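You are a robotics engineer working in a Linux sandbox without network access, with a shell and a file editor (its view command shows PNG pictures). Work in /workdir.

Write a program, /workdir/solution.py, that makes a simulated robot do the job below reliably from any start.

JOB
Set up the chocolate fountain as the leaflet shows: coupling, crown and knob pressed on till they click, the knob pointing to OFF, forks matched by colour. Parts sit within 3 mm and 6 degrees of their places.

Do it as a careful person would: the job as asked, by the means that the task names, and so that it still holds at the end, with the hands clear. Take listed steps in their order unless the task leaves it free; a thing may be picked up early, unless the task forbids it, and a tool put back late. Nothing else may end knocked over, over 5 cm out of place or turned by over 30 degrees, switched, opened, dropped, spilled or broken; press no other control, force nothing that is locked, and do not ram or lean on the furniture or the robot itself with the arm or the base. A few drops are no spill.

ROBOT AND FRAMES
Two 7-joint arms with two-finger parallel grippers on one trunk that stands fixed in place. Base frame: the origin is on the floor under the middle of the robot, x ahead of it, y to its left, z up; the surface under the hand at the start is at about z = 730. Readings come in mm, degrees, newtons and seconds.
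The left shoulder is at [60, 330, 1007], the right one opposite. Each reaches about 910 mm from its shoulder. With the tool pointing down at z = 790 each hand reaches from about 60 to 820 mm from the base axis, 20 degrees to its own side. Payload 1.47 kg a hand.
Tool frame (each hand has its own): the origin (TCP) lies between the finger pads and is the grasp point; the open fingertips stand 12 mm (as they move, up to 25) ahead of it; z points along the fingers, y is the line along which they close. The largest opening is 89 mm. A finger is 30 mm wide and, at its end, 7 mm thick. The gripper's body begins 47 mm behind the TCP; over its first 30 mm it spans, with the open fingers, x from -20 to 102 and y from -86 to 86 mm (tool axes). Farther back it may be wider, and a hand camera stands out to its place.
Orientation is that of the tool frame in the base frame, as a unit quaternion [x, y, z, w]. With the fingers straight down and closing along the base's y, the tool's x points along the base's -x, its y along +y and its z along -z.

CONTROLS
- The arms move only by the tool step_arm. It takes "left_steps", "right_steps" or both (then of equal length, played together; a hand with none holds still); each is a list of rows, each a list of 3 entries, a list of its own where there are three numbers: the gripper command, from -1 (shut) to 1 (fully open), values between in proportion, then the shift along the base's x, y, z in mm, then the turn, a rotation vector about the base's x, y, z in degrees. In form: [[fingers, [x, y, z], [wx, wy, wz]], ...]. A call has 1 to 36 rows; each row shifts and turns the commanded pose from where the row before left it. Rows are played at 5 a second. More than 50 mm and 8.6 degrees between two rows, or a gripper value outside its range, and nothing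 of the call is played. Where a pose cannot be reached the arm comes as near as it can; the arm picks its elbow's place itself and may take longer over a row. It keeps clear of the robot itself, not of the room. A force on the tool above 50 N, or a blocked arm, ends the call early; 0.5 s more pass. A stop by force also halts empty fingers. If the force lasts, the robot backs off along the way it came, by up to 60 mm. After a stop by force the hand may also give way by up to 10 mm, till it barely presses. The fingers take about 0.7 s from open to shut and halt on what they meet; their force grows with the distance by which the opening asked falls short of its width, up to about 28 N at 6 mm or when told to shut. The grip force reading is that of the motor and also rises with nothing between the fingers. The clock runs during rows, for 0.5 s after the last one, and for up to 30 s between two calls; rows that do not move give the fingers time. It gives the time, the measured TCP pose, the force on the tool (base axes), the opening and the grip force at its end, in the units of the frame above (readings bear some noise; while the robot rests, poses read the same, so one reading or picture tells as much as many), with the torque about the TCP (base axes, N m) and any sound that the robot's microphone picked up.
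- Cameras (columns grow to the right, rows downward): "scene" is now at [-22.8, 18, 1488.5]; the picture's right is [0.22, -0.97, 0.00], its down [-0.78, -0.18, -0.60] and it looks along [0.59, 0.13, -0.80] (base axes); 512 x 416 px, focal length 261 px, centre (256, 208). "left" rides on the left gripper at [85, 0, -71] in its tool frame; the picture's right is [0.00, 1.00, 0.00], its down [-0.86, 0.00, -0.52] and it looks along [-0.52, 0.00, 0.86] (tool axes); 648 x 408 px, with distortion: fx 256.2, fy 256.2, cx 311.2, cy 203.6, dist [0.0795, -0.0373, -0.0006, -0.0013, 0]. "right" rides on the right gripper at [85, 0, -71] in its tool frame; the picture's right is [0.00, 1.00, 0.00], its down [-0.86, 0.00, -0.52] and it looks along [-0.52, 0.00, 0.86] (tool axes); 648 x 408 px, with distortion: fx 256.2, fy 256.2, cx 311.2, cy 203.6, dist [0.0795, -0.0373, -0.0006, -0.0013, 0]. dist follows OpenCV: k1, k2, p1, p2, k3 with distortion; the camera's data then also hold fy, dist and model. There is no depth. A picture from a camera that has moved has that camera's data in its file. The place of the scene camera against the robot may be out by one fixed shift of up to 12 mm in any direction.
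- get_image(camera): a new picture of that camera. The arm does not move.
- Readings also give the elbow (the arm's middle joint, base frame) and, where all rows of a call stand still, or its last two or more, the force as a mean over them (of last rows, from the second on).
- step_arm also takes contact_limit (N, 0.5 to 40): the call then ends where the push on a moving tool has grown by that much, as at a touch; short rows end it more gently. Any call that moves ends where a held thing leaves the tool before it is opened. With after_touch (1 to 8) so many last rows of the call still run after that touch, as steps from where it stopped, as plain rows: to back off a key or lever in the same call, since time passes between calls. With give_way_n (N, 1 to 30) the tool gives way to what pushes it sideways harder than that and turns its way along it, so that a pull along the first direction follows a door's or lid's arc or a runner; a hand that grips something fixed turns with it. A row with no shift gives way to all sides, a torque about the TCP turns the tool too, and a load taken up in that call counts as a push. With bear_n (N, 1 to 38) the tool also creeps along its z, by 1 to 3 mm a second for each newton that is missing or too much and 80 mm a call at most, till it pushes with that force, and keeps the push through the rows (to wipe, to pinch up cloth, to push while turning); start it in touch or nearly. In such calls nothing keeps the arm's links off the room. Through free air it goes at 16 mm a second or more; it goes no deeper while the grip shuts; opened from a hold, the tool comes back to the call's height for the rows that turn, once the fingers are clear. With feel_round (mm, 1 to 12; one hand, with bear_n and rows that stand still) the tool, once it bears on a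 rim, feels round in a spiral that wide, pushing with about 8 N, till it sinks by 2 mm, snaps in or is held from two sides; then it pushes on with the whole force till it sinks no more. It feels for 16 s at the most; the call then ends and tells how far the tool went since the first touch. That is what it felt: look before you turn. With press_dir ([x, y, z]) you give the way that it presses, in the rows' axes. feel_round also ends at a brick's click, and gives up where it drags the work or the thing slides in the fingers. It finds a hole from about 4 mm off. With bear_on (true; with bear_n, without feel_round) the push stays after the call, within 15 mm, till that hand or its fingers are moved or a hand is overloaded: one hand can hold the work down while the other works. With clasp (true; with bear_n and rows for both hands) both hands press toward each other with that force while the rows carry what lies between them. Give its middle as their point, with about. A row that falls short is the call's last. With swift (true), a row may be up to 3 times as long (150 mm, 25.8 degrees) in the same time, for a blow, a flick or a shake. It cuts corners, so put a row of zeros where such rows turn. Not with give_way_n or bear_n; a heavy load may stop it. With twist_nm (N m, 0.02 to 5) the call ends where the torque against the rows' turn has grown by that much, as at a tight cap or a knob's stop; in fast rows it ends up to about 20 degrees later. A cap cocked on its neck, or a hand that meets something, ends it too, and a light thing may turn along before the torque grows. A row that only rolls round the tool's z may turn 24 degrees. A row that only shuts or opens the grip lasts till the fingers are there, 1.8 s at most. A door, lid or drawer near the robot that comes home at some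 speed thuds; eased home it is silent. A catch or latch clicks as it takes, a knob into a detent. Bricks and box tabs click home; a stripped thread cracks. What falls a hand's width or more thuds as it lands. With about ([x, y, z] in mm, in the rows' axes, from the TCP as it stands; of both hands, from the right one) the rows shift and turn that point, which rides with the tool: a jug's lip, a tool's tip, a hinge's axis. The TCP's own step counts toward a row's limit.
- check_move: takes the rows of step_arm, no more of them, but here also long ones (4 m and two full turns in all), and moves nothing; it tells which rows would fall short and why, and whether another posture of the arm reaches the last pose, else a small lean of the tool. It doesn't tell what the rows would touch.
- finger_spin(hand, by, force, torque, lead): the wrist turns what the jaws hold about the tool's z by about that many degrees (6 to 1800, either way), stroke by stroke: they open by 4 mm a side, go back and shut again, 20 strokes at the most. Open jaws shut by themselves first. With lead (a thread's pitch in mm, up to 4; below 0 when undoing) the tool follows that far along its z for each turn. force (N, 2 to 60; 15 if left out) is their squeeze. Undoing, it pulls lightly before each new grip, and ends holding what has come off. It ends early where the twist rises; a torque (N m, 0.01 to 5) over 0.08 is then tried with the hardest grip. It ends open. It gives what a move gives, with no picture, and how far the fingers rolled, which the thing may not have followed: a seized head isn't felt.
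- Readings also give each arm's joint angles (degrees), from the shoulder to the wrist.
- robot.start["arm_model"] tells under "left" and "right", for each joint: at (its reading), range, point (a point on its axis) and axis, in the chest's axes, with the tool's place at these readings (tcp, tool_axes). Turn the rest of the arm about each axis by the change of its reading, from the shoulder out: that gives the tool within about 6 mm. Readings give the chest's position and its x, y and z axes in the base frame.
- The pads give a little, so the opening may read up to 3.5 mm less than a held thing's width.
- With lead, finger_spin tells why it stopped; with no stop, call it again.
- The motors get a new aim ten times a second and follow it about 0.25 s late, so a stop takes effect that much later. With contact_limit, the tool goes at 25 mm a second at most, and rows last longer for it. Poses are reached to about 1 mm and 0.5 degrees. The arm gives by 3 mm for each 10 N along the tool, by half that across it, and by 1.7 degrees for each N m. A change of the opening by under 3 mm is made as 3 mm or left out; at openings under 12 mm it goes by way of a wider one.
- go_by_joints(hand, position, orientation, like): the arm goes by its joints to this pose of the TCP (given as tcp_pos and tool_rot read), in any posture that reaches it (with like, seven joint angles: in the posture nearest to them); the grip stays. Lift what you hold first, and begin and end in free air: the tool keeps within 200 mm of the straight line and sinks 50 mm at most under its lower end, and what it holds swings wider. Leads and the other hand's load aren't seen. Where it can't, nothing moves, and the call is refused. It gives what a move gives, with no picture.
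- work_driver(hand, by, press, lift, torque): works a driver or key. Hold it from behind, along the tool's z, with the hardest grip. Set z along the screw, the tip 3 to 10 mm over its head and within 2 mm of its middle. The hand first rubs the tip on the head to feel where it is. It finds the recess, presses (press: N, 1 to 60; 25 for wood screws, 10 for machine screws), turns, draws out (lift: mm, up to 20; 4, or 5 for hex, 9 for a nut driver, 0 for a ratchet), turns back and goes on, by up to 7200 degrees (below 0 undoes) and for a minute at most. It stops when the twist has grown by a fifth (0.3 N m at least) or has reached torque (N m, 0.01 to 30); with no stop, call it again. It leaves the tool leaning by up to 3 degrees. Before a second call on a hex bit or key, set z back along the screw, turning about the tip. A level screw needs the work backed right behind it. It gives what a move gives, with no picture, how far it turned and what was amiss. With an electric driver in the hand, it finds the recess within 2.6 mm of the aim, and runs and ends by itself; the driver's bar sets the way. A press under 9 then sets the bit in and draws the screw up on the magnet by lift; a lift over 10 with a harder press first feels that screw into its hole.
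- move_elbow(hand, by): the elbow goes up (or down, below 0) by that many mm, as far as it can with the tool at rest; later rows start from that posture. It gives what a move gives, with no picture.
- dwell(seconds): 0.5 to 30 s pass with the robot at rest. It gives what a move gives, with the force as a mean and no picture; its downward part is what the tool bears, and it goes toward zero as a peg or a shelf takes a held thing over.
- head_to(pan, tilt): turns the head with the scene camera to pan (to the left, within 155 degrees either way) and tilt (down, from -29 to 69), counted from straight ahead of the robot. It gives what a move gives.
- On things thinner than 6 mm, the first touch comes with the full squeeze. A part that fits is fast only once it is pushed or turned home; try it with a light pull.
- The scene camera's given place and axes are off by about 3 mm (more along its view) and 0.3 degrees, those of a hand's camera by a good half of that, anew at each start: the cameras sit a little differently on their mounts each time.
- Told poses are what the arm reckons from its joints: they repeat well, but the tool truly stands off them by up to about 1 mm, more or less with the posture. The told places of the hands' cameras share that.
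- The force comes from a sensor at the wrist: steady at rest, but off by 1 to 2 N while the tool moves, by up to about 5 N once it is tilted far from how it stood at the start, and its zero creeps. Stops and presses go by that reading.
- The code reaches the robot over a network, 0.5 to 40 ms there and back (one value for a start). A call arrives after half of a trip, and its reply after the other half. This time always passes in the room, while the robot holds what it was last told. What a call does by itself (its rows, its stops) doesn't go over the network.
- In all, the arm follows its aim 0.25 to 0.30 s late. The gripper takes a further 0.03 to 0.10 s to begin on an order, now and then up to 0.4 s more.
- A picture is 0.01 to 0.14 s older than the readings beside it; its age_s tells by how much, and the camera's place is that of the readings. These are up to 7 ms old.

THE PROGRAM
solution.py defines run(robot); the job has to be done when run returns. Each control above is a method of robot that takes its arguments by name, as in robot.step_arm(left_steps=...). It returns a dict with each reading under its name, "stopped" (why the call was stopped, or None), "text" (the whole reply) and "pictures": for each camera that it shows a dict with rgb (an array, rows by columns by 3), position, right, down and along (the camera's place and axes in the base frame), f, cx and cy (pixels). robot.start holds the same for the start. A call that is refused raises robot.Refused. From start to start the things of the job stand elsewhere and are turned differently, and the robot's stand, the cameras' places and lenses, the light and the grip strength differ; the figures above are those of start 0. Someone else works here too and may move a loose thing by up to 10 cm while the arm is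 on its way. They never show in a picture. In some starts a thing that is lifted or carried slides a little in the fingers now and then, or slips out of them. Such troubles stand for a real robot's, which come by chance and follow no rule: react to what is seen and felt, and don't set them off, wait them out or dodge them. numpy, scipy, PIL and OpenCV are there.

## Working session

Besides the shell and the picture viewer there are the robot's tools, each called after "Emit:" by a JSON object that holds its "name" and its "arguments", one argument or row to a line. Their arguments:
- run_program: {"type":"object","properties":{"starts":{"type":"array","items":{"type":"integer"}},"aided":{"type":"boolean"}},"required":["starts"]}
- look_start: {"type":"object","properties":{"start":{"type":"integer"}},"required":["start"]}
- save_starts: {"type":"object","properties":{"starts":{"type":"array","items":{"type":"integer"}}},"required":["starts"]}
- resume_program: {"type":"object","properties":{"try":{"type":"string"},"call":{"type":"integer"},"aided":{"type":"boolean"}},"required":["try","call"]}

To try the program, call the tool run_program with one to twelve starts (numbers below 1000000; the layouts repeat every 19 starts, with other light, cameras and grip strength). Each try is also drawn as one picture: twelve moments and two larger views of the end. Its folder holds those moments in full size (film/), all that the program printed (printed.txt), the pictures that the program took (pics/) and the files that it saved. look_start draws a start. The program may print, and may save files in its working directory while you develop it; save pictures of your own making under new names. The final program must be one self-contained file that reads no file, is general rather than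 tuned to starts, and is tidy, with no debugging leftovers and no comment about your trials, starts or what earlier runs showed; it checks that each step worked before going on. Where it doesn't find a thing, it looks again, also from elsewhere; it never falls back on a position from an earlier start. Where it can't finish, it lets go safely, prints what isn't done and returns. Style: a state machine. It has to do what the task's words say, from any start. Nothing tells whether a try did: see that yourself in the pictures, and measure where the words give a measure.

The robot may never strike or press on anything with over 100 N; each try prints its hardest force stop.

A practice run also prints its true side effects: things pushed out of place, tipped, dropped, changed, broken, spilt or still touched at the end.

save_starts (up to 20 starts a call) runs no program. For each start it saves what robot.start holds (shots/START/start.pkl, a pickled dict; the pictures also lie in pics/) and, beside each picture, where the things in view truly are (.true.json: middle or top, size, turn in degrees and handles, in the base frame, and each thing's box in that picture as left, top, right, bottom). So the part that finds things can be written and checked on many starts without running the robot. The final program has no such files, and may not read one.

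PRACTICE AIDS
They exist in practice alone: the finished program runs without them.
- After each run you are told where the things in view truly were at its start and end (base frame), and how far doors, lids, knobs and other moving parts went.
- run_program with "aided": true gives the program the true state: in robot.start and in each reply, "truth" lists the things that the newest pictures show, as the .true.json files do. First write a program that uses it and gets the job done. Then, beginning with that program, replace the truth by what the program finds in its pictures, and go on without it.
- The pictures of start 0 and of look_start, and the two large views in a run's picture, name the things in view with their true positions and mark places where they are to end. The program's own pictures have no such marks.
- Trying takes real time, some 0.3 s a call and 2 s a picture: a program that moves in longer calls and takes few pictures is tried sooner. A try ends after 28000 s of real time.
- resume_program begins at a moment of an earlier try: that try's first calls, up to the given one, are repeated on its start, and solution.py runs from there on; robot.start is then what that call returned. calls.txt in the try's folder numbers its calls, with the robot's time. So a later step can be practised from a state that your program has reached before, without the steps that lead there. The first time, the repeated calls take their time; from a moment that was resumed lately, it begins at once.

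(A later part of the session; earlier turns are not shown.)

```bash
cd /workdir; ls; wc -l src/*.py dev/*.py; cat build.sh; cat src/a_shapes.py
```

```text
build.sh
dev
pics
runs
shots
solution.py
src
start0
tmp
   353 src/a_shapes.py
   454 src/b_vision.py
   136 src/c_table.py
   334 src/d_arm.py
   159 src/e_plan.py
   370 src/f_job.py
    20 dev/chroma.py
    25 dev/core.py
    86 dev/hooks.py
    34 dev/kin.py
    44 dev/mbase.py
    15 dev/mbase2.py
    74 dev/meas.py
    33 dev/mfing.py
    22 dev/mfing2.py
    36 dev/opt.py
    37 dev/rz.py
    19 dev/side.py
    19 dev/side2.py
    18 dev/t1.py
    10 dev/t2.py
    13 dev/tcal.py
    10 dev/tcheck.py
    20 dev/tfind.py
    17 dev/thand.py
    39 dev/tparts.py
    28 dev/tplan.py
    20 dev/tri.py
    10 dev/ttable.py
     9 dev/v1.py
    15 dev/vgrip.py
    31 dev/view.py
  2510 total
#!/bin/bash
# build.sh [dev] : joins the modules into solution.py
cd /workdir; cat src/*.py > solution.py
[ "$1" = dev ] && cat dev/hooks.py >> solution.py
python3 -c "import ast;ast.parse(open('solution.py').read())" && wc -l solution.py
"""Sets up the chocolate fountain as its leaflet shows.

The hand cameras find each part by fitting its known shape to the edges in the pictures.
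A state machine takes the parts in the leaflet's order through the states
FIND, PICK, CARRY, SEAT, PRESS and CHECK, and goes back to FIND when a step has failed.
Lengths are in mm, angles in degrees, forces in N.
"""
import re
from dataclasses import dataclass, field
from enum import Enum, auto
from functools import cache, cached_property
from itertools import permutations

import cv2
import numpy as np
from scipy.spatial.transform import Rotation

UP = np.array([0.0, 0.0, 1.0])
TABLE = 730.0
BOARD_HEIGHT = 10.0


# ---------------------------------------------------------------- poses

def unit(v):
    v = np.asarray(v, float)
    return v / (np.linalg.norm(v, axis=-1, keepdims=True) + 1e-12)


def turn(axis, degrees):
    return Rotation.from_rotvec(unit(axis) * degrees, degrees=True).as_matrix()


def yaw(degrees):
    return turn(UP, degrees)


def pitch(degrees):
    return turn([0, 1, 0], degrees)


def angle_between(a, b):
    return np.degrees(np.arccos(np.clip(unit(a) @ unit(b), -1, 1)))


def turn_onto(a, b):
    """The shortest turn that takes direction a to direction b."""
    axis = np.cross(unit(a), unit(b))
    return turn(axis if np.linalg.norm(axis) > 1e-9 else [0, 1, 0], angle_between(a, b))


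def heading(v):
    return np.degrees(np.arctan2(v[1], v[0]))


def wrap(degrees):
    return (degrees + 180) % 360 - 180


class Pose:
    """A place p and axes R. Calling it takes points from its own frame to the outer one."""

    def __init__(self, p=(0, 0, 0), R=None):
        self.p = np.array(p, float)
        self.R = np.eye(3) if R is None else R

    def __call__(self, points):
        return np.asarray(points, float) @ self.R.T + self.p

    def __matmul__(self, other):
        return Pose(self(other.p), self.R @ other.R)

    def local(self, points):
        return (np.asarray(points, float) - self.p) @ self.R

    def inverse(self):
        return Pose(-self.p @ self.R, self.R.T)

    def shifted(self, by):
        return Pose(self.p + by, self.R)

    def turned(self, R, about):
        return Pose(about + R @ (self.p - about), R @ self.R)

    @property
    def axis(self):
        return self.R[:, 2]

    @property
    def tilt(self):
        return angle_between(self.axis, UP)


# ---------------------------------------------------------------- shapes

class Shape:
    """What fitting and planning ask of a solid, all in the solid's own frame."""

    middle = np.zeros(3)
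    reach = 0.0

    def distance(self, points):
        """Signed distance from each point to the surface."""
        raise NotImplementedError

    def edges(self, eye):
        """Points, tangents and weights of the edges that face the eye."""
        raise NotImplementedError

    def hides(self, points, eye):
        """For each point, whether the solid stands between it and the eye."""
        ray = unit(eye - points)
        nearest = ((self.middle - points) * ray).sum(1)
        miss = np.linalg.norm(points + nearest[:, None] * ray - self.middle, axis=1)
        near = np.flatnonzero((miss < self.reach) & (nearest > -self.reach))
        hidden = np.zeros(len(points), bool)
        travelled = np.maximum(nearest[near] - self.reach, 1.2)
        for _ in range(30):
            if not len(near):
                break
            gap = self.distance(points[near] + travelled[:, None] * ray[near])
            hidden[near[gap < -0.3]] = True
            travelled = travelled + np.maximum(gap, 1.2)
            going = (gap >= -0.3) & (travelled < nearest[near] + self.reach)
            near, travelled = near[going], travelled[going]
        return hidden


class Lathe(Shape):
    """A solid of revolution about z, given by its (radius, height) section, anticlockwise."""

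    CELL, MARGIN = 0.25, 12.0

    def __init__(self, *section):
        self.section = np.array(section, float)
        self.radius, self.height = self.section.max(0)
        self.middle = UP * self.height / 2
        self.reach = np.hypot(self.radius, self.height / 2)
        self.sides = np.roll(self.section, -1, 0) - self.section
        self.normals = unit(self.sides[:, ::-1] * [1, -1])

    @cached_property
    def distances(self):
        width = int((self.radius + self.MARGIN) / self.CELL)
        solid = np.zeros((int((self.height + 2 * self.MARGIN) / self.CELL), 2 * width), np.uint8)
        for side in (1, -1):
            corners = (self.section * [side, 1] + [0, self.MARGIN]) / self.CELL + [width, 0]
            cv2.fillPoly(solid, [np.round(corners).astype(np.int32)], 1)
        outside, inside = (cv2.distanceTransform(m, cv2.DIST_L2, 5) for m in (1 - solid, solid))
        return (outside - np.maximum(inside - 1, 0))[:, width:] * self.CELL

    def distance(self, points):
        rows, columns = self.distances.shape
        r = np.hypot(points[..., 0], points[..., 1]) / self.CELL
        z = (points[..., 2] + self.MARGIN) / self.CELL
        i, j = np.clip(z, 0, rows - 1), np.minimum(r, columns - 1)
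        beyond = np.hypot(z - i, r - j) * self.CELL
        return self.distances[(i + 0.5).astype(int), (j + 0.5).astype(int)] + beyond

    @cached_property
    def rims(self):
        """Points on the circular edges, their tangents and the normals of the faces at either side."""
        rows = []
        for k, (r, z) in enumerate(self.section):
            if r > 0:
                count = int(np.clip(2.2 * r, 12, 64))
                a = (np.arange(count) + k / 3) * 2 * np.pi / count
                out = np.c_[np.cos(a), np.sin(a), 0 * a]
                faces = [n[0] * out + n[1] * UP for n in self.normals[[k - 1, k]]]
                rows.append([r * out + z * UP, np.cross(UP, out), *faces])
        return [np.vstack(column) for column in zip(*rows)]

    def edges(self, eye):
        points, tangents, before, after = self.rims
        front = [(face * (eye - points)).sum(1) > 0 for face in (before, after)]
        crease = np.clip(1.5 * (1 - (before * after).sum(1)), 0, 1) / 2
        weights = np.where(front[0] != front[1], 1.0, front[0] * crease)
        parts = [(points, tangents, weights)]
        bearing, away = np.arctan2(eye[1], eye[0]), np.hypot(eye[0], eye[1]) + 1e-9
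        for (r, z), side, (outward, upward) in zip(self.section, self.sides, self.normals):
            cosine = (r - upward * (eye[2] - z) / max(outward, 1e-9)) / away
            if outward > 0.1 and abs(cosine) < 1:
                for a in bearing + np.arccos(cosine) * np.array([1, -1]):
                    out = np.array([np.cos(a), np.sin(a), 0])
                    start, run = r * out + z * UP, side[0] * out + side[1] * UP
                    across = np.linalg.norm(np.cross(run, unit(eye - start)))
                    parts.append(line(start, start + run, int(across / 2.5)))
        return joined(parts)

    @cached_property
    def skin(self):
        """Evenly spread surface points and their normals."""
        area = np.cumsum(np.linalg.norm(self.sides, axis=1) * (self.section + self.sides / 2)[:, 0])
        share = np.interp((np.arange(400) + 0.5) / 400, np.r_[0, area / area[-1]], np.arange(len(area) + 1))
        k = share.astype(int)
        r, z = (self.section[k] + (share - k)[:, None] * self.sides[k]).T
        a = 2.39996 * np.arange(len(k))
        out = np.c_[np.cos(a), np.sin(a), 0 * a]
        return r[:, None] * out + z[:, None] * UP, self.normals[k, :1] * out + self.normals[k, 1:] * UP

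    @cached_property
    def lying_tilts(self):
        """The tilts at which the solid can lie on its side: along the long sides of its hull."""
        hull = cv2.convexHull(self.section.astype(np.float32))[:, 0]
        sides = np.roll(hull, -1, 0) - hull
        return [90 - np.degrees(np.arctan2(dr, dz)) for dr, dz in sides if dz > 0.3 * self.height]

    def lowest(self, R):
        """The point that is lowest when the solid is turned by R."""
        points = np.outer(self.section[:, 0], -unit(R[2] * [1, 1, 0])) + np.outer(self.section[:, 1], UP)
        return points[(points @ R[2]).argmin()]

    def resting(self, middle, R, level):
        """The pose with its middle over the given one and its lowest point at the level."""
        return Pose([*(middle - R @ self.middle)[:2], level - R[2] @ self.lowest(R)], R)


class Block(Shape):
    """A box between two corners; only its top shows edges, short of the rounded corners."""

    def __init__(self, low, high):
        self.low, self.high = np.array(low, float), np.array(high, float)
        self.middle, self.half = (self.low + self.high) / 2, (self.high - self.low) / 2
        self.reach = np.linalg.norm(self.half)

    def distance(self, points):
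        over = np.abs(points - self.middle) - self.half
        return np.linalg.norm(np.maximum(over, 0), axis=-1) + np.minimum(over.max(-1), 0)

    def edges(self, eye):
        parts = []
        for k in (0, 1):
            along = np.eye(3)[1 - k] * max(self.half[1 - k] - 15, 5)
            for out in np.eye(3)[k] * [[1], [-1]]:
                top = self.middle + (out + UP) * self.half
                level = top - 2 * UP * self.half if out @ (eye - top) > 0 else top
                parts.append(line(level - along, level + along, int(self.half[1 - k] / 4)))
        return joined(parts)


class Group(Shape):
    """Several solids, each at its own place."""

    def __init__(self, *members):
        self.members = [(shape, np.array(place, float)) for shape, place in members]
        self.middle = self.members[0][0].middle + self.members[0][1]
        self.reach = max(np.linalg.norm(s.middle + p - self.middle) + s.reach for s, p in self.members)

    def distance(self, points):
        return np.min([shape.distance(points - place) for shape, place in self.members], axis=0)

    def edges(self, eye):
        found = [(shape.edges(eye - place), place) for shape, place in self.members]
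        return joined([(points + place, *rest) for (points, *rest), place in found])

    def hides(self, points, eye):
        return np.any([shape.hides(points - place, eye - place) for shape, place in self.members], axis=0)


def line(start, end, count):
    start, end = np.array(start, float), np.array(end, float)
    points = start + (np.arange(count)[:, None] + 0.5) / max(count, 1) * (end - start)
    return points, np.tile(unit(end - start), (count, 1)), np.ones(count)


def joined(parts):
    points, tangents, weights = (np.concatenate(column) for column in zip(*parts))
    return points[weights > 0.1], tangents[weights > 0.1], weights[weights > 0.1]


# ---------------------------------------------------------------- the things of the job

def tier(rim, collar):
    knee = (rim + collar) / 2 + 1
    return Lathe((collar - 4, 15), (knee, 9), (rim - 2, 0), (rim, 0), (rim, 2.5), (knee, 13), (collar, 18),
                 (collar, 26), (collar - 4, 26))


CUP = Lathe((0, 0), (23, 0), (27.5, 37), (24.8, 37), (24, 28), (0, 28))
FORK = Lathe((0, 0), (1.5, 0), (1.5, 73), (3, 73), (6, 80), (6, 117), (4, 121), (0, 121))
TUBE = Lathe((4.5, 20), (8, 20), (8, 62), (9.5, 62), (9.5, 72), (8, 72), (4.5, 67))
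TUBES = [(12, 130), (50, 96), (50, -96), (12, -130)]
WELLS = [(-61.5, 113), (-61.5, -113)]
STEM = (-93, 0)
FORK_COLOURS = ("green", "blue", "yellow", "red")

# The base's frame stands on the table under the drive shaft: x to the back, y to the left.
BASE = Group((Block((-115, -150, 0), (70, 150, 20)), (0, 0, 0)),
             (Lathe((0, 20), (52, 20), (52, 66), (41, 66), (38.5, 63.5), (38.5, 60), (3.7, 60), (3.7, 72), (0, 72)),
              (0, 0, 0)),
             (Lathe((0, 20), (3, 20), (3, 31), (0, 31)), (*STEM, 0)),
             *[(Lathe((0, 19), (24.6, 19), (24.6, 20), (0, 20)), (*well, 0)) for well in WELLS],
             *[(TUBE, (*tube, 0)) for tube in TUBES])
TIER_BOARD = Group((Block((-155, -130, 0), (155, 130, BOARD_HEIGHT)), (0, 0, 0)))
FORK_BOARD = Group((Block((-155, -125, 0), (155, 125, BOARD_HEIGHT)), (0, 0, 0)),
                   (Block((-15, -112, 0), (15, 112, 40)), (130, 0, BOARD_HEIGHT)))
LEAFLET = Block((0, -225, 0), (100, 225, 335))


@dataclass(eq=False)
class Part:
    name: str
    shape: Lathe
    colour: str
    bands: list                  # where it may be gripped: lowest and highest level, and the width there
    seat: tuple                  # its origin when assembled, in the base's frame
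    travel: float                # how far it slides down onto its seat
    press: tuple = None          # if it clicks on: the level of its top and the opening to press there with
    drag: float = 0.0            # the friction that it meets on the way down
    pose: Pose = None
    placed: bool = False

    @property
    def most_short(self):
        """How far above its seat it may be let go."""
        return self.travel / 2 if self.press else 2.0

    @property
    def most_left(self):
        """How far above its seat it may seem to stop without having caught on something."""
        return self.travel - 3 if self.press else 6.0

    @property
    def most_off(self):
        """How far its middle may seem to be from its place; a fork leans in its tube."""
        return 6.0 if self.shape is FORK else 3.0


def parts_of_leaflet():
    """The parts in the order in which the leaflet puts them on."""
    knob = Lathe((0, 0), (14.4, 0), (14.4, 17), (13.6, 18), (0, 18))
    coupling = Lathe((0, 12), (4.2, 12), (4.2, 2), (6.3, 0), (10.5, 0), (10.5, 14), (3.6, 14), (3.6, 28), (0, 28))
    basin = Lathe((12, 0), (38, 0), (38, 6), (78, 27), (78, 39), (75, 39), (74, 29), (37, 9), (37, 4.5), (29, 4.5),
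                  (29, 19), (26, 17), (26, 4.5), (12, 4.5))
    auger = Lathe((0, 0), (11, 0), (11, 100), (5, 100), (5, 106), (2.7, 112), (0, 112))
    tower = Lathe((14.5, 0), (25, 0), (25, 47), (22, 47), (22, 76), (19, 76), (19, 105), (16, 105), (16, 125),
                  (12.5, 125), (12.5, 2))
    crown = Lathe((18.5, 0), (20, 0), (20, 9), (22.4, 9), (22.4, 18), (15, 18), (12, 15), (12, 9), (16.5, 9), (16.5, 2))
    return [
        Part("knob", knob, "white", [(0, 18, 28.8)], (*STEM, 20), 11, press=(18, 0)),
        Part("coupling", coupling, "black", [(0, 14, 21)], (0, 0, 60), 12, press=(28, 0), drag=8),
        Part("basin", basin, "steel", [(7, 19, 58)], (0, 0, 60), 28),
        Part("auger", auger, "white", [(55, 100, 22)], (0, 0, 74), 14),
        Part("tower", tower, "steel", [(105, 125, 32), (76, 105, 38)], (0, 0, 64.5), 122),
        Part("large tier", tier(58, 26.5), "steel", [(18, 26, 53)], (0, 0, 96.5), 93),
        Part("middle tier", tier(48, 23.5), "steel", [(18, 26, 47)], (0, 0, 125), 65),
        Part("small tier", tier(38, 20.5), "steel", [(18, 26, 41)], (0, 0, 153.5), 36),
        Part("crown", crown, "steel", [(9, 18, 44.8)], (0, 0, 181.5), 8, press=(18, 30)),
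        Part("raspberries", CUP, "any", [(25, 37, 55)], (*WELLS[0], 9), 11),
        Part("marshmallows", CUP, "any", [(25, 37, 55)], (*WELLS[1], 9), 11),
        *[Part(f"{colour} fork", FORK, colour, [(82, 117, 12)], None, 52) for colour in FORK_COLOURS],
    ]
```

```bash
cd /workdir; cat src/f_job.py; cat dev/hooks.py
```

```text
# ---------------------------------------------------------------- the job

class State(Enum):
    SURVEY = auto()
    SEARCH = auto()
    FIND = auto()
    PICK = auto()
    PUT_DOWN = auto()
    CARRY = auto()
    SEAT = auto()
    PRESS = auto()
    CHECK = auto()
    DONE = auto()


class Job:
    """The state machine. Each state's method does one step, checks it and names the next state."""

    MOST_FAILURES = 9
    OFF = 90                     # where the knob's mark points, from the base's x
    LIFT = 28.0
    NUDGES = ((0, 0, 0), (0, 0, 0), (1.3, 0, 0), (-1.3, 0, 0), (0, 1.3, 0), (0, -1.3, 0))

    def __init__(self, robot):
        self.arms = [Arm(robot, "left"), Arm(robot, "right")]
        self.table = Table()
        self.arm = None          # the arm at work; the other one is at home
        self.plan = None
        self.held = None         # the pose of the part in the tool's frame, while it is gripped
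        self.goal = None         # its pose in the base's frame, unless it is only to be put down
        self.origin = None       # where it was taken from
        self.last_seen = None
        self.calibrated, self.clicked, self.failures = False, False, 0

    @property
    def part(self):
        """The first part of the leaflet that isn't on yet."""
        return next((part for part in self.table.parts if not part.placed), None)

    def run(self):
        state = State.SURVEY
        while state is not State.DONE:
            try:
                state = getattr(self, state.name.lower())()
            except StepFailed as failure:
                print(f"{self.part.name}: {failure}")
                state = self.recover(state)
        self.finish()

    # ------------------------------------------------------------ moving about

    def load(self):
        """The balls of the fingers and of what they hold, in the tool's frame."""
        if self.held:
            return loaded_balls(self.part, self.held, self.arm.opening)
        return finger_balls(self.arm.asked)

    def obstacles(self):
        return self.table.obstacles(self.part if self.held else None)

    def travel(self, goal, then=()):
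        self.arm.travel(goal, self.obstacles(), self.load(), then, careful=bool(self.held))

    def roomiest(self, poses, costs, gap):
        """The cheapest of these poses that is in reach and clear of all things."""
        costs = costs + self.arm.strain(poses) + np.where(self.arm.room(poses, self.obstacles(), self.load()) > gap, 0, np.inf)
        if not np.isfinite(costs.min()):
            raise StepFailed("there is no room for the hand")
        return poses[costs.argmin()]

    def use(self, arm):
        """Sends the arm that has worked so far home if it is another one's turn."""
        if self.arm and self.arm is not arm:
            self.arm.go_home(self.obstacles(), self.load(), [self.arm.home])
        self.arm = arm

    def nearest_arm(self, place):
        return min(self.arms, key=lambda arm: abs(np.linalg.norm(arm.shoulder - place) - 520) - 60 * (arm is self.arm))

    def view(self, place, distance, aside):
        """A picture of a place from above, some way to its side."""
        self.arm.asked = OPEN
        options = corners([0, -30, 30, -60, 60], [CAMERA_DOWN, 15, 0, 45], [0, 30, 60, 100, 150])
        bearing = heading(place - self.arm.shoulder)
        poses = [looking_at(place, bearing + by, lean, distance + more, aside) for by, lean, more in options]
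        self.travel(self.roomiest(poses, np.abs(options - [0, CAMERA_DOWN, 0]) @ [1 / 60, 1 / 30, 1 / 40], 20))
        return self.arm.look()

    def view_of(self, part, aside):
        return self.view(part.pose(part.shape.middle), part.shape.height / 2 + 165, aside)

    def goals(self):
        turns = [self.OFF] if self.part.name == "knob" else AZIMUTHS
        return [self.table.base @ Pose(self.part.seat, yaw(a)) for a in turns]

    def plan_with(self, arms):
        part = self.part
        return best_plan(arms, part, part.pose, self.goals(), self.table.obstacles(part), part.travel + 40, part.most_short)

    def planned_way(self):
        """The waypoints of the tool from gripping the part to letting it go."""
        part, grasp = self.part, self.plan.grasp
        start, end = part.pose @ grasp.tool, self.plan.goal @ grasp.tool
        hover = end.shifted(UP * (part.travel + 20 if self.goal else self.LIFT))
        load = loaded_balls(part, grasp.tool.inverse(), grasp.width)
        route = self.arm.route(start.shifted(UP * self.LIFT), hover, self.table.obstacles(part), load)
        return [start, *route, end.shifted(UP * grasp.short)]

    # ------------------------------------------------------------ handling the part

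    def holds(self):
        return self.held and self.arm.opening > self.plan.grasp.width - 5

    def near_seat(self, place):
        return np.linalg.norm((place - self.table.base(self.part.seat))[:2]) < 25

    def lift(self):
        """Raises the held part till it is clear of what it stood on or in."""
        part, pose = self.part, self.arm.pose @ self.held
        by = 50 if part.shape is FORK else self.LIFT
        if self.near_seat(pose.p):
            by = max(self.table.base(part.seat)[2] + part.travel + 15 - pose.p[2], 5)
        self.arm.move(self.arm.pose.shifted(UP * by), pace=12)

    def let_go(self):
        """Opens the fingers and draws them up till they are clear of the part."""
        arm = self.arm
        self.part.pose, self.held = arm.pose @ self.held, None
        arm.grip(self.plan.grasp.width + PLAY)
        top = max(pose(shape.rims[0])[:, 2].max() for shape, pose in self.table.things()
                  if isinstance(shape, Lathe) and np.linalg.norm((pose.p - self.part.pose.p)[:2]) < 30)
        arm.rise(top + 45)

    def over_goal(self, height):
        return (self.table.base @ self.goal).shifted(UP * height) @ self.held.inverse()

    def height_left(self):
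        return (self.arm.pose @ self.held).p[2] - (self.table.base @ self.goal).p[2]

    def push(self, home):
        """Pushes harder and harder till the part clicks."""
        for force in (14, 22, 30, 38):
            if not self.clicked:
                self.arm.feel(home.shifted(-UP * (force / 2 + 4)), force, 1.2)
                self.clicked = self.arm.clicked

    def take_aim(self):
        """Measures the part in the fingers and the base in one picture, so that the camera's errors cancel."""
        part, picture = self.part, self.arm.look()
        pose = in_fingers(part.shape, picture.tool @ self.held, picture)
        if part.name == "knob":
            pose = along_mark(part.shape, pose, [picture]) or pose
        self.held = picture.tool.inverse() @ pose
        self.table.refit_base(picture, [(part.shape, pose)])

    # ------------------------------------------------------------ the states

    def survey(self):
        """Looks over the whole table and finds the base, the boards and the parts not yet known."""
        self.use(None)
        for arm in self.arms:
            arm.grip(OPEN)
            arm.rise(1070)
        tours = [[looking_at(np.array([x, y, TABLE]), 0, CAMERA_DOWN, 390, 0)
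                  for y, rows in zip(columns, ((320, 490, 660), (660, 490, 320))) for x in rows]
                 for columns in ((520, 230), (-330, -60))]
        for arm, tour in zip(self.arms, tours):
            arm.swing_home([*tour, arm.home], [])
        pictures = []
        for arm, tour in zip(self.arms, tours):
            shots = []
            for pose in tour:
                arm.try_move(pose)
                shots.append(arm.shot())
            arm.try_move(arm.home)
            if not self.calibrated:
                arm.calibration = calibrate([Picture(*shot, Calibration()) for shot in shots])
            pictures += [Picture(*shot, arm.calibration) for shot in shots]
        self.calibrated = True
        if not self.table.base and not self.table.find_fixtures(pictures):
            raise StepFailed("the base or a board isn't in sight")
        self.table.find_parts(pictures)
        if not self.part.pose:
            raise StepFailed("it isn't in sight")
        return State.FIND

    def search(self):
        """Looks for a lost part round the place where it was last seen."""
        place = self.last_seen * [1, 1, 0] + UP * TABLE
        self.use(self.nearest_arm(place))
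        pictures = [self.view(place, 300, aside) for aside in (-70, 70)]
        rating, pose = self.table.search(self.part, pictures, place, 200)
        self.part.pose = pose if rating > self.table.LIKELY else None
        return State.FIND if self.part.pose else State.SURVEY

    def find(self):
        """Looks at the next part from close by and plans how to take it."""
        part, table = self.part, self.table
        if not part.pose:
            return State.SURVEY
        self.last_seen = part.pose(part.shape.middle)
        plan = self.plan_with(self.arms)
        self.use(plan.arm if plan else self.nearest_arm(self.last_seen))
        pictures = [self.view_of(part, aside) for aside in (-45, 45)]
        rating, pose = table.match(part, part.pose, pictures, thorough=True)
        if rating < table.SURE:
            rating, pose = max((rating, pose), table.search(part, pictures, self.last_seen, 130), key=lambda match: match[0])
        if rating < table.LIKELY:
            part.pose = None
            raise StepFailed("it isn't where it was")
        part.pose = pose
        if np.linalg.norm(pose(part.shape.middle) - self.last_seen) > 30:
            return State.FIND
        if part.name == "knob":
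            part.pose = along_mark(part.shape, pose, pictures) or pose
        self.plan = self.plan_with([self.arm]) or self.plan_with(self.arms)
        self.goal = self.plan and table.base.inverse() @ self.plan.goal
        self.plan = self.plan or relay_plan(self.arms, part, self.goals(), table)
        if not self.plan:
            raise StepFailed("no grasp leads to its place")
        self.use(self.plan.arm)
        return State.PICK

    def pick(self):
        """Comes down over the part, looks once more, grips it and lifts it."""
        arm, part, grasp = self.arm, self.part, self.plan.grasp
        way = self.planned_way()
        tool, top = way[0], part.pose(part.shape.rims[0])[:, 2].max()
        height = max(top + 16 - tool.p[2] - pad_corners(tool.R, grasp.width)[:, 2].min(), 25)
        self.travel(tool.shifted(way_out(tool) * height), way)
        arm.confirm(way)
        picture, others = arm.look(), self.table.things(part)
        pose = fit(part.shape, part.pose, [picture], (3, 3, 1, 1, 1, 0.01), others=others, axes=np.eye(3))
        if np.linalg.norm(pose.p - part.pose.p) > 5 or likeness(part, pose, [picture], others) < self.table.LIKELY:
            raise StepFailed("it has moved")
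        part.pose, tool, arm.asked = pose, pose @ grasp.tool, grasp.width + PLAY
        arm.move(tool.shifted(way_out(tool) * (height - 6)), pace=2)
        if not arm.feel(tool, 6, 4):
            raise StepFailed("the fingers met something")
        arm.grip(0)
        if abs(arm.opening + 1 - grasp.width) > 3.5:
            arm.grip(grasp.width + PLAY)
            raise StepFailed("the grip is not as wide as the part")
        self.origin, held = pose, arm.pose.inverse() @ pose
        self.held = held.shifted([0, -held(part.shape.middle)[1], 0])
        self.lift()
        return State.CARRY if self.goal else State.PUT_DOWN

    def put_down(self):
        """Sets the part down where the plan says, to take it anew from there."""
        tool = self.plan.goal @ self.held.inverse()
        self.travel(tool.shifted(UP * (50 if self.part.shape is FORK else self.LIFT)), [tool])
        self.arm.feel(tool.shifted(UP * (self.plan.grasp.short - 3)), 4, 2)
        if not self.holds():
            raise StepFailed("it slipped")
        self.let_go()
        return State.FIND

    def carry(self):
        """Brings the part over its place."""
        part = self.part
        hover, seated = self.over_goal(part.travel + 20), self.over_goal(self.plan.grasp.short)
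        back = -unit(hover.R[:, 0] * [1, 1, 0])
        options = corners(np.array([0, 25, 50, -25]), [0], np.arange(0, 120, 15))
        poses = [hover.shifted(back * (part.shape.radius + 25 + by) + UP * up) for by, _, up in options]
        self.travel(self.roomiest(poses, np.abs(options) @ [1 / 15, 0, 1 / 30], 15), [hover, seated])
        self.take_aim()
        self.travel(self.over_goal(part.travel + 12), [seated])
        self.take_aim()
        return State.SEAT

    def seat(self):
        """Lowers the part onto its seat, presses it home if it clicks, and lets go."""
        arm, part, short = self.arm, self.part, self.plan.grasp.short
        height = part.travel + 5
        for nudge in np.array(self.NUDGES) * (1 + self.failures % 2):
            arm.move(self.over_goal(height).shifted(nudge), pace=8)
            arm.feel(self.over_goal(short - 4 - part.drag / 3).shifted(nudge), 4 + part.drag, 1.6)
            self.clicked = bool(part.press) and arm.clicked
            if not self.holds():
                raise StepFailed("it slipped")
            if self.clicked or self.height_left() < part.most_left:
                break
            height = self.height_left() + 5
            arm.move(arm.pose.shifted(UP * 5))
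            self.take_aim()
        else:
            raise StepFailed("it caught on the way down")
        if part.press and not short:
            self.push(self.over_goal(0))
        self.let_go()
        return State.PRESS if part.press and short and not self.clicked else State.CHECK

    def press(self):
        """Pushes the part home with the fingertips."""
        part = self.part
        part.pose = self.table.base @ self.goal
        arm, tool = press_plan(self.arms, self.arm, part, self.table.obstacles(part))
        self.use(arm)
        arm.grip(part.press[1])
        self.travel(tool.shifted(UP * (part.travel + 8)), [tool])
        self.push(tool)
        arm.rise(tool.p[2] + 30)
        return State.CHECK

    def check(self):
        """Looks whether the part sits at its place."""
        part, table = self.part, self.table
        goal = part.pose = table.base @ self.goal
        for aside in (45, -45):
            picture = self.view_of(part, aside)
            table.refit_base(picture, [(part.shape, goal)])
            goal = table.base @ self.goal
            rating, pose = table.on_seat(part, goal, picture)
            off = pose(part.shape.middle) - goal(part.shape.middle)
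            upright = rating > table.LIKELY and np.linalg.norm(off[:2]) < part.most_off and pose.tilt < 6
            if self.clicked or upright and abs(off[2]) < 4 and not part.press:
                part.pose, part.placed = goal, True
                self.clicked, self.failures, self.last_seen = False, 0, None
                for arm in self.arms:
                    arm.shunned.clear()
                return State.FIND if self.part else State.DONE
        self.last_seen, part.pose = goal.p, pose if rating > table.SURE else None
        raise StepFailed("it doesn't sit at its place")

    def recover(self, failed):
        """Backs off after a failed step and names the state to go on with."""
        part, arm = self.part, self.arm
        self.failures += 1
        if self.failures >= self.MOST_FAILURES:
            return State.DONE
        if not arm:
            return State.SURVEY
        try:
            if self.holds() and self.clicked:
                self.let_go()
            elif self.holds():
                self.lift()
                if self.goal and self.failures % 3:
                    return State.CARRY
                self.goal, self.plan.goal = None, self.origin
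                return State.PUT_DOWN
            else:
                if self.held:
                    self.last_seen, self.held, part.pose = (arm.pose @ self.held).p, None, None
                arm.rise(arm.pose.p[2] + 40)
        except StepFailed:
            return self.recover(failed)
        if self.clicked or self.goal and failed in (State.CARRY, State.SEAT, State.PRESS) and self.near_seat(self.last_seen):
            return State.CHECK
        return State.FIND if part.pose else State.SURVEY if self.last_seen is None else State.SEARCH

    def finish(self):
        """Sets down what the hand still holds, clears the hands and tells what isn't done."""
        try:
            if self.holds():
                self.goal, self.plan.goal = None, self.origin
                self.put_down()
        except StepFailed:
            if self.holds():
                self.arm.feel(self.arm.pose.shifted(-UP * 300), 4, 4)
                self.let_go()
        self.held = None
        self.use(None)
        left = [part.name for part in self.table.parts if not part.placed]
        print("Not done: " + ", ".join(left) if left else "The fountain is set up.")


def run(robot):
    Job(robot).run()


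# ================================================================ DEV HOOKS (not part of the final program)
import pickle as _pk, time as _tm, traceback as _tb
np.set_printoptions(suppress=True, precision=1, linewidth=200)
_D = dict(n=0, job=None, truth=None, t0=_tm.time(), state='')
_NAME={'knob':'control knob','coupling':'drive coupling','basin':'fountain basin','auger':'fountain auger','tower':'fountain tower','crown':'fountain crown','raspberries':'cup of raspberries','marshmallows':'cup of marshmallows'}
_LOG = open('log.txt', 'w')
_print = print
def _log(*a): _print(*a, file=_LOG, flush=True)
def print(*a): _log('>>>', *a); _print(*a, flush=True)
class _Spy:
    def __init__(s, r): s._r = r; s.start = r.start; s.Refused = r.Refused; s.time = 0; s.calls = 0
    def __getattr__(s, name):
        f = getattr(s._r, name)
        def call(**k):
            s.calls += 1
            try: rep = f(**k)
            except s._r.Refused as e: _log('   REFUSED', name, e); raise
            if name == 'get_image': _D['truth'] = rep.get('truth'); return rep
            s.time = rep.get('time', s.time)
            ex = [l for l in rep['text'].split('\n') if not l.startswith(('left_','right_','time','chest','head','left joints','right joints','stops so far','hardest'))]
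            h = k.get('hand') or ('left' if 'left_steps' in k else 'right')
            opts = {a: b for a, b in k.items() if 'steps' not in a and a not in ('hand','position','orientation','like')}
            if h + '_tcp_pos' in rep:
                line = f"   #{s.calls} {s.time:.0f}s {name[:4]} {h[0]} {opts or ''} p{np.array(rep[h+'_tcp_pos'])} F{np.array(rep[h+'_wrist_force'])} o{rep[h+'_opening']} j{np.round(rep[h+'_joint angles']).astype(int).tolist()} {[e.replace('the force on the tool changed by as much as was asked; the commanded pose now lies on the row','TOUCH@').split('@')[0][:150] for e in ex] or ''}"
                if ex or opts: _log(line)
                _D['moves'].write(line + '\n'); _D['moves'].flush()
            else: _log('   ', name, rep['text'][:300])
            return rep
        return call
_shot = Arm.shot
def _shot2(self):
    sh = _shot(self); j = _D['job']; _D['n'] += 1
    d = dict(sh[0]); d['rgb'] = cv2.imencode('.png', d['rgb'])[1]
    _pk.dump(dict(data=d, tool=(sh[1].p, sh[1].R), opening=sh[2], cal=(self.calibration.shift, self.calibration.warmth), side=self.side, truth=_D['truth'],
                  base=j.table.base and (j.table.base.p, j.table.base.R), boards=[(p.p, p.R) for _, p in j.table.boards], held=j.held and (j.held.p, j.held.R), goal=j.goal and (j.goal.p, j.goal.R),
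                  parts=[(p.name, p.pose and (p.pose.p, p.pose.R), p.placed, p.seat) for p in j.table.parts], part=j.part and j.part.name),
             open(f"p{_D['n']:03d}_{(j.part.name if j.part else 'end').replace(' ','')[:6]}_{_D['state']}.pkl", 'wb'))
    return sh
Arm.shot = _shot2
def _err(part, pose):
    if pose is None: return 'None'
    c = pose(part.shape.middle); o = f'{c} t{pose.tilt:.1f}'
    T = [t for t in _D['truth'] or [] if t['name'] == _NAME.get(part.name, 'fondue fork' if 'fork' in part.name else part.name)]
    if T:
        t = min(T, key=lambda t: np.linalg.norm(c - t['centre'])); o += f" err{c - t['centre']} tt{t['tilt']}"
    return o
def _berr(b):
    T = [t for t in _D['truth'] or [] if t['name'] == 'fountain base']
    return f'base{b.p} {heading(b.R[:,0]):.1f}' + (f" err{(b(BASE.middle)-T[0]['centre'])[:2]}" if T else '')
def _wrap(name):
    f = getattr(Job, name)
    def g(self, *a, **k):
        part = self.part
        if name in [s.name.lower() for s in State]:
            _D['state'] = name
            _log(f"{name.upper()} {part and part.name} [#{_D['spy'].calls} p{_D['n']} {_D['spy'].time:.0f}s real {_tm.time()-_D['t0']:.0f}s]")
        r = f(self, *a, **k)
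        if name == 'survey':
            _log('  ', _berr(self.table.base), [p.p[:2] for _, p in self.table.boards], [a.calibration for a in self.arms])
            _log('  ', '; '.join(f'{p.name} {p.pose(p.shape.middle).round().astype(int)} t{p.pose.tilt:.0f}' if p.pose else p.name + ' NONE' for p in self.table.parts if not p.placed))
        if name == 'search': _log('  ', _err(part, part.pose))
        if name == 'find' and r is State.PICK:
            pl = self.plan; a, b = part.pose @ pl.grasp.tool, pl.goal @ pl.grasp.tool
            _log('  ', _err(part, part.pose), f'plan {pl.arm.side} c{pl.cost:.1f} lean{np.degrees(np.arcsin(pl.grasp.tool.R[2,0])):.0f} az{heading(a.R[:,0]):.0f}>{heading(b.R[:,0]):.0f} short{pl.grasp.short:.1f}' + ('' if self.goal else f' RELAY to {pl.goal.p} t{pl.goal.tilt:.0f}'))
        if name == 'pick' and self.held: _log('  ', _err(part, part.pose), 'open', self.arm.opening, 'held', self.held(part.shape.middle), self.held.axis * 57.3)
        if name == 'take_aim': _log('   aim held', self.held(part.shape.middle), self.held.axis * 57.3, _err(part, self.arm.pose @ self.held), _berr(self.table.base))
        if name == 'height_left': _log(f'   left {r:.1f}')
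        if name == 'check':
            T = _D['truth'] or []; b = self.table.base
            _log('   goal', _err(part, b @ self.goal), 'clicked', self.arm.clicked, [(t['foot_top_z'], t['yaw']) for t in T if t['name'] == _NAME.get(part.name, part.name)])
        return r
    setattr(Job, name, g)
for _n in [s.name.lower() for s in State if s is not State.DONE] + ['take_aim', 'height_left']: _wrap(_n)
_match = Table.match
def _match2(self, part, guess, pictures, thorough=False):
    r = _match(self, part, guess, pictures, thorough)
    if thorough: _log(f'   match {part.name} {r[0]:.2f}')
    return r
Table.match = _match2
def run(robot):
    _D['moves'] = open('moves.txt', 'w'); _D['spy'] = spy = _Spy(robot); _D['job'] = job = Job(spy)
    try: job.run()
    except Exception: print(_tb.format_exc()[-700:])
    print(f"END robot {spy.time:.0f}s real {_tm.time()-_D['t0']:.0f}s calls {spy.calls} pics {_D['n']}")
```

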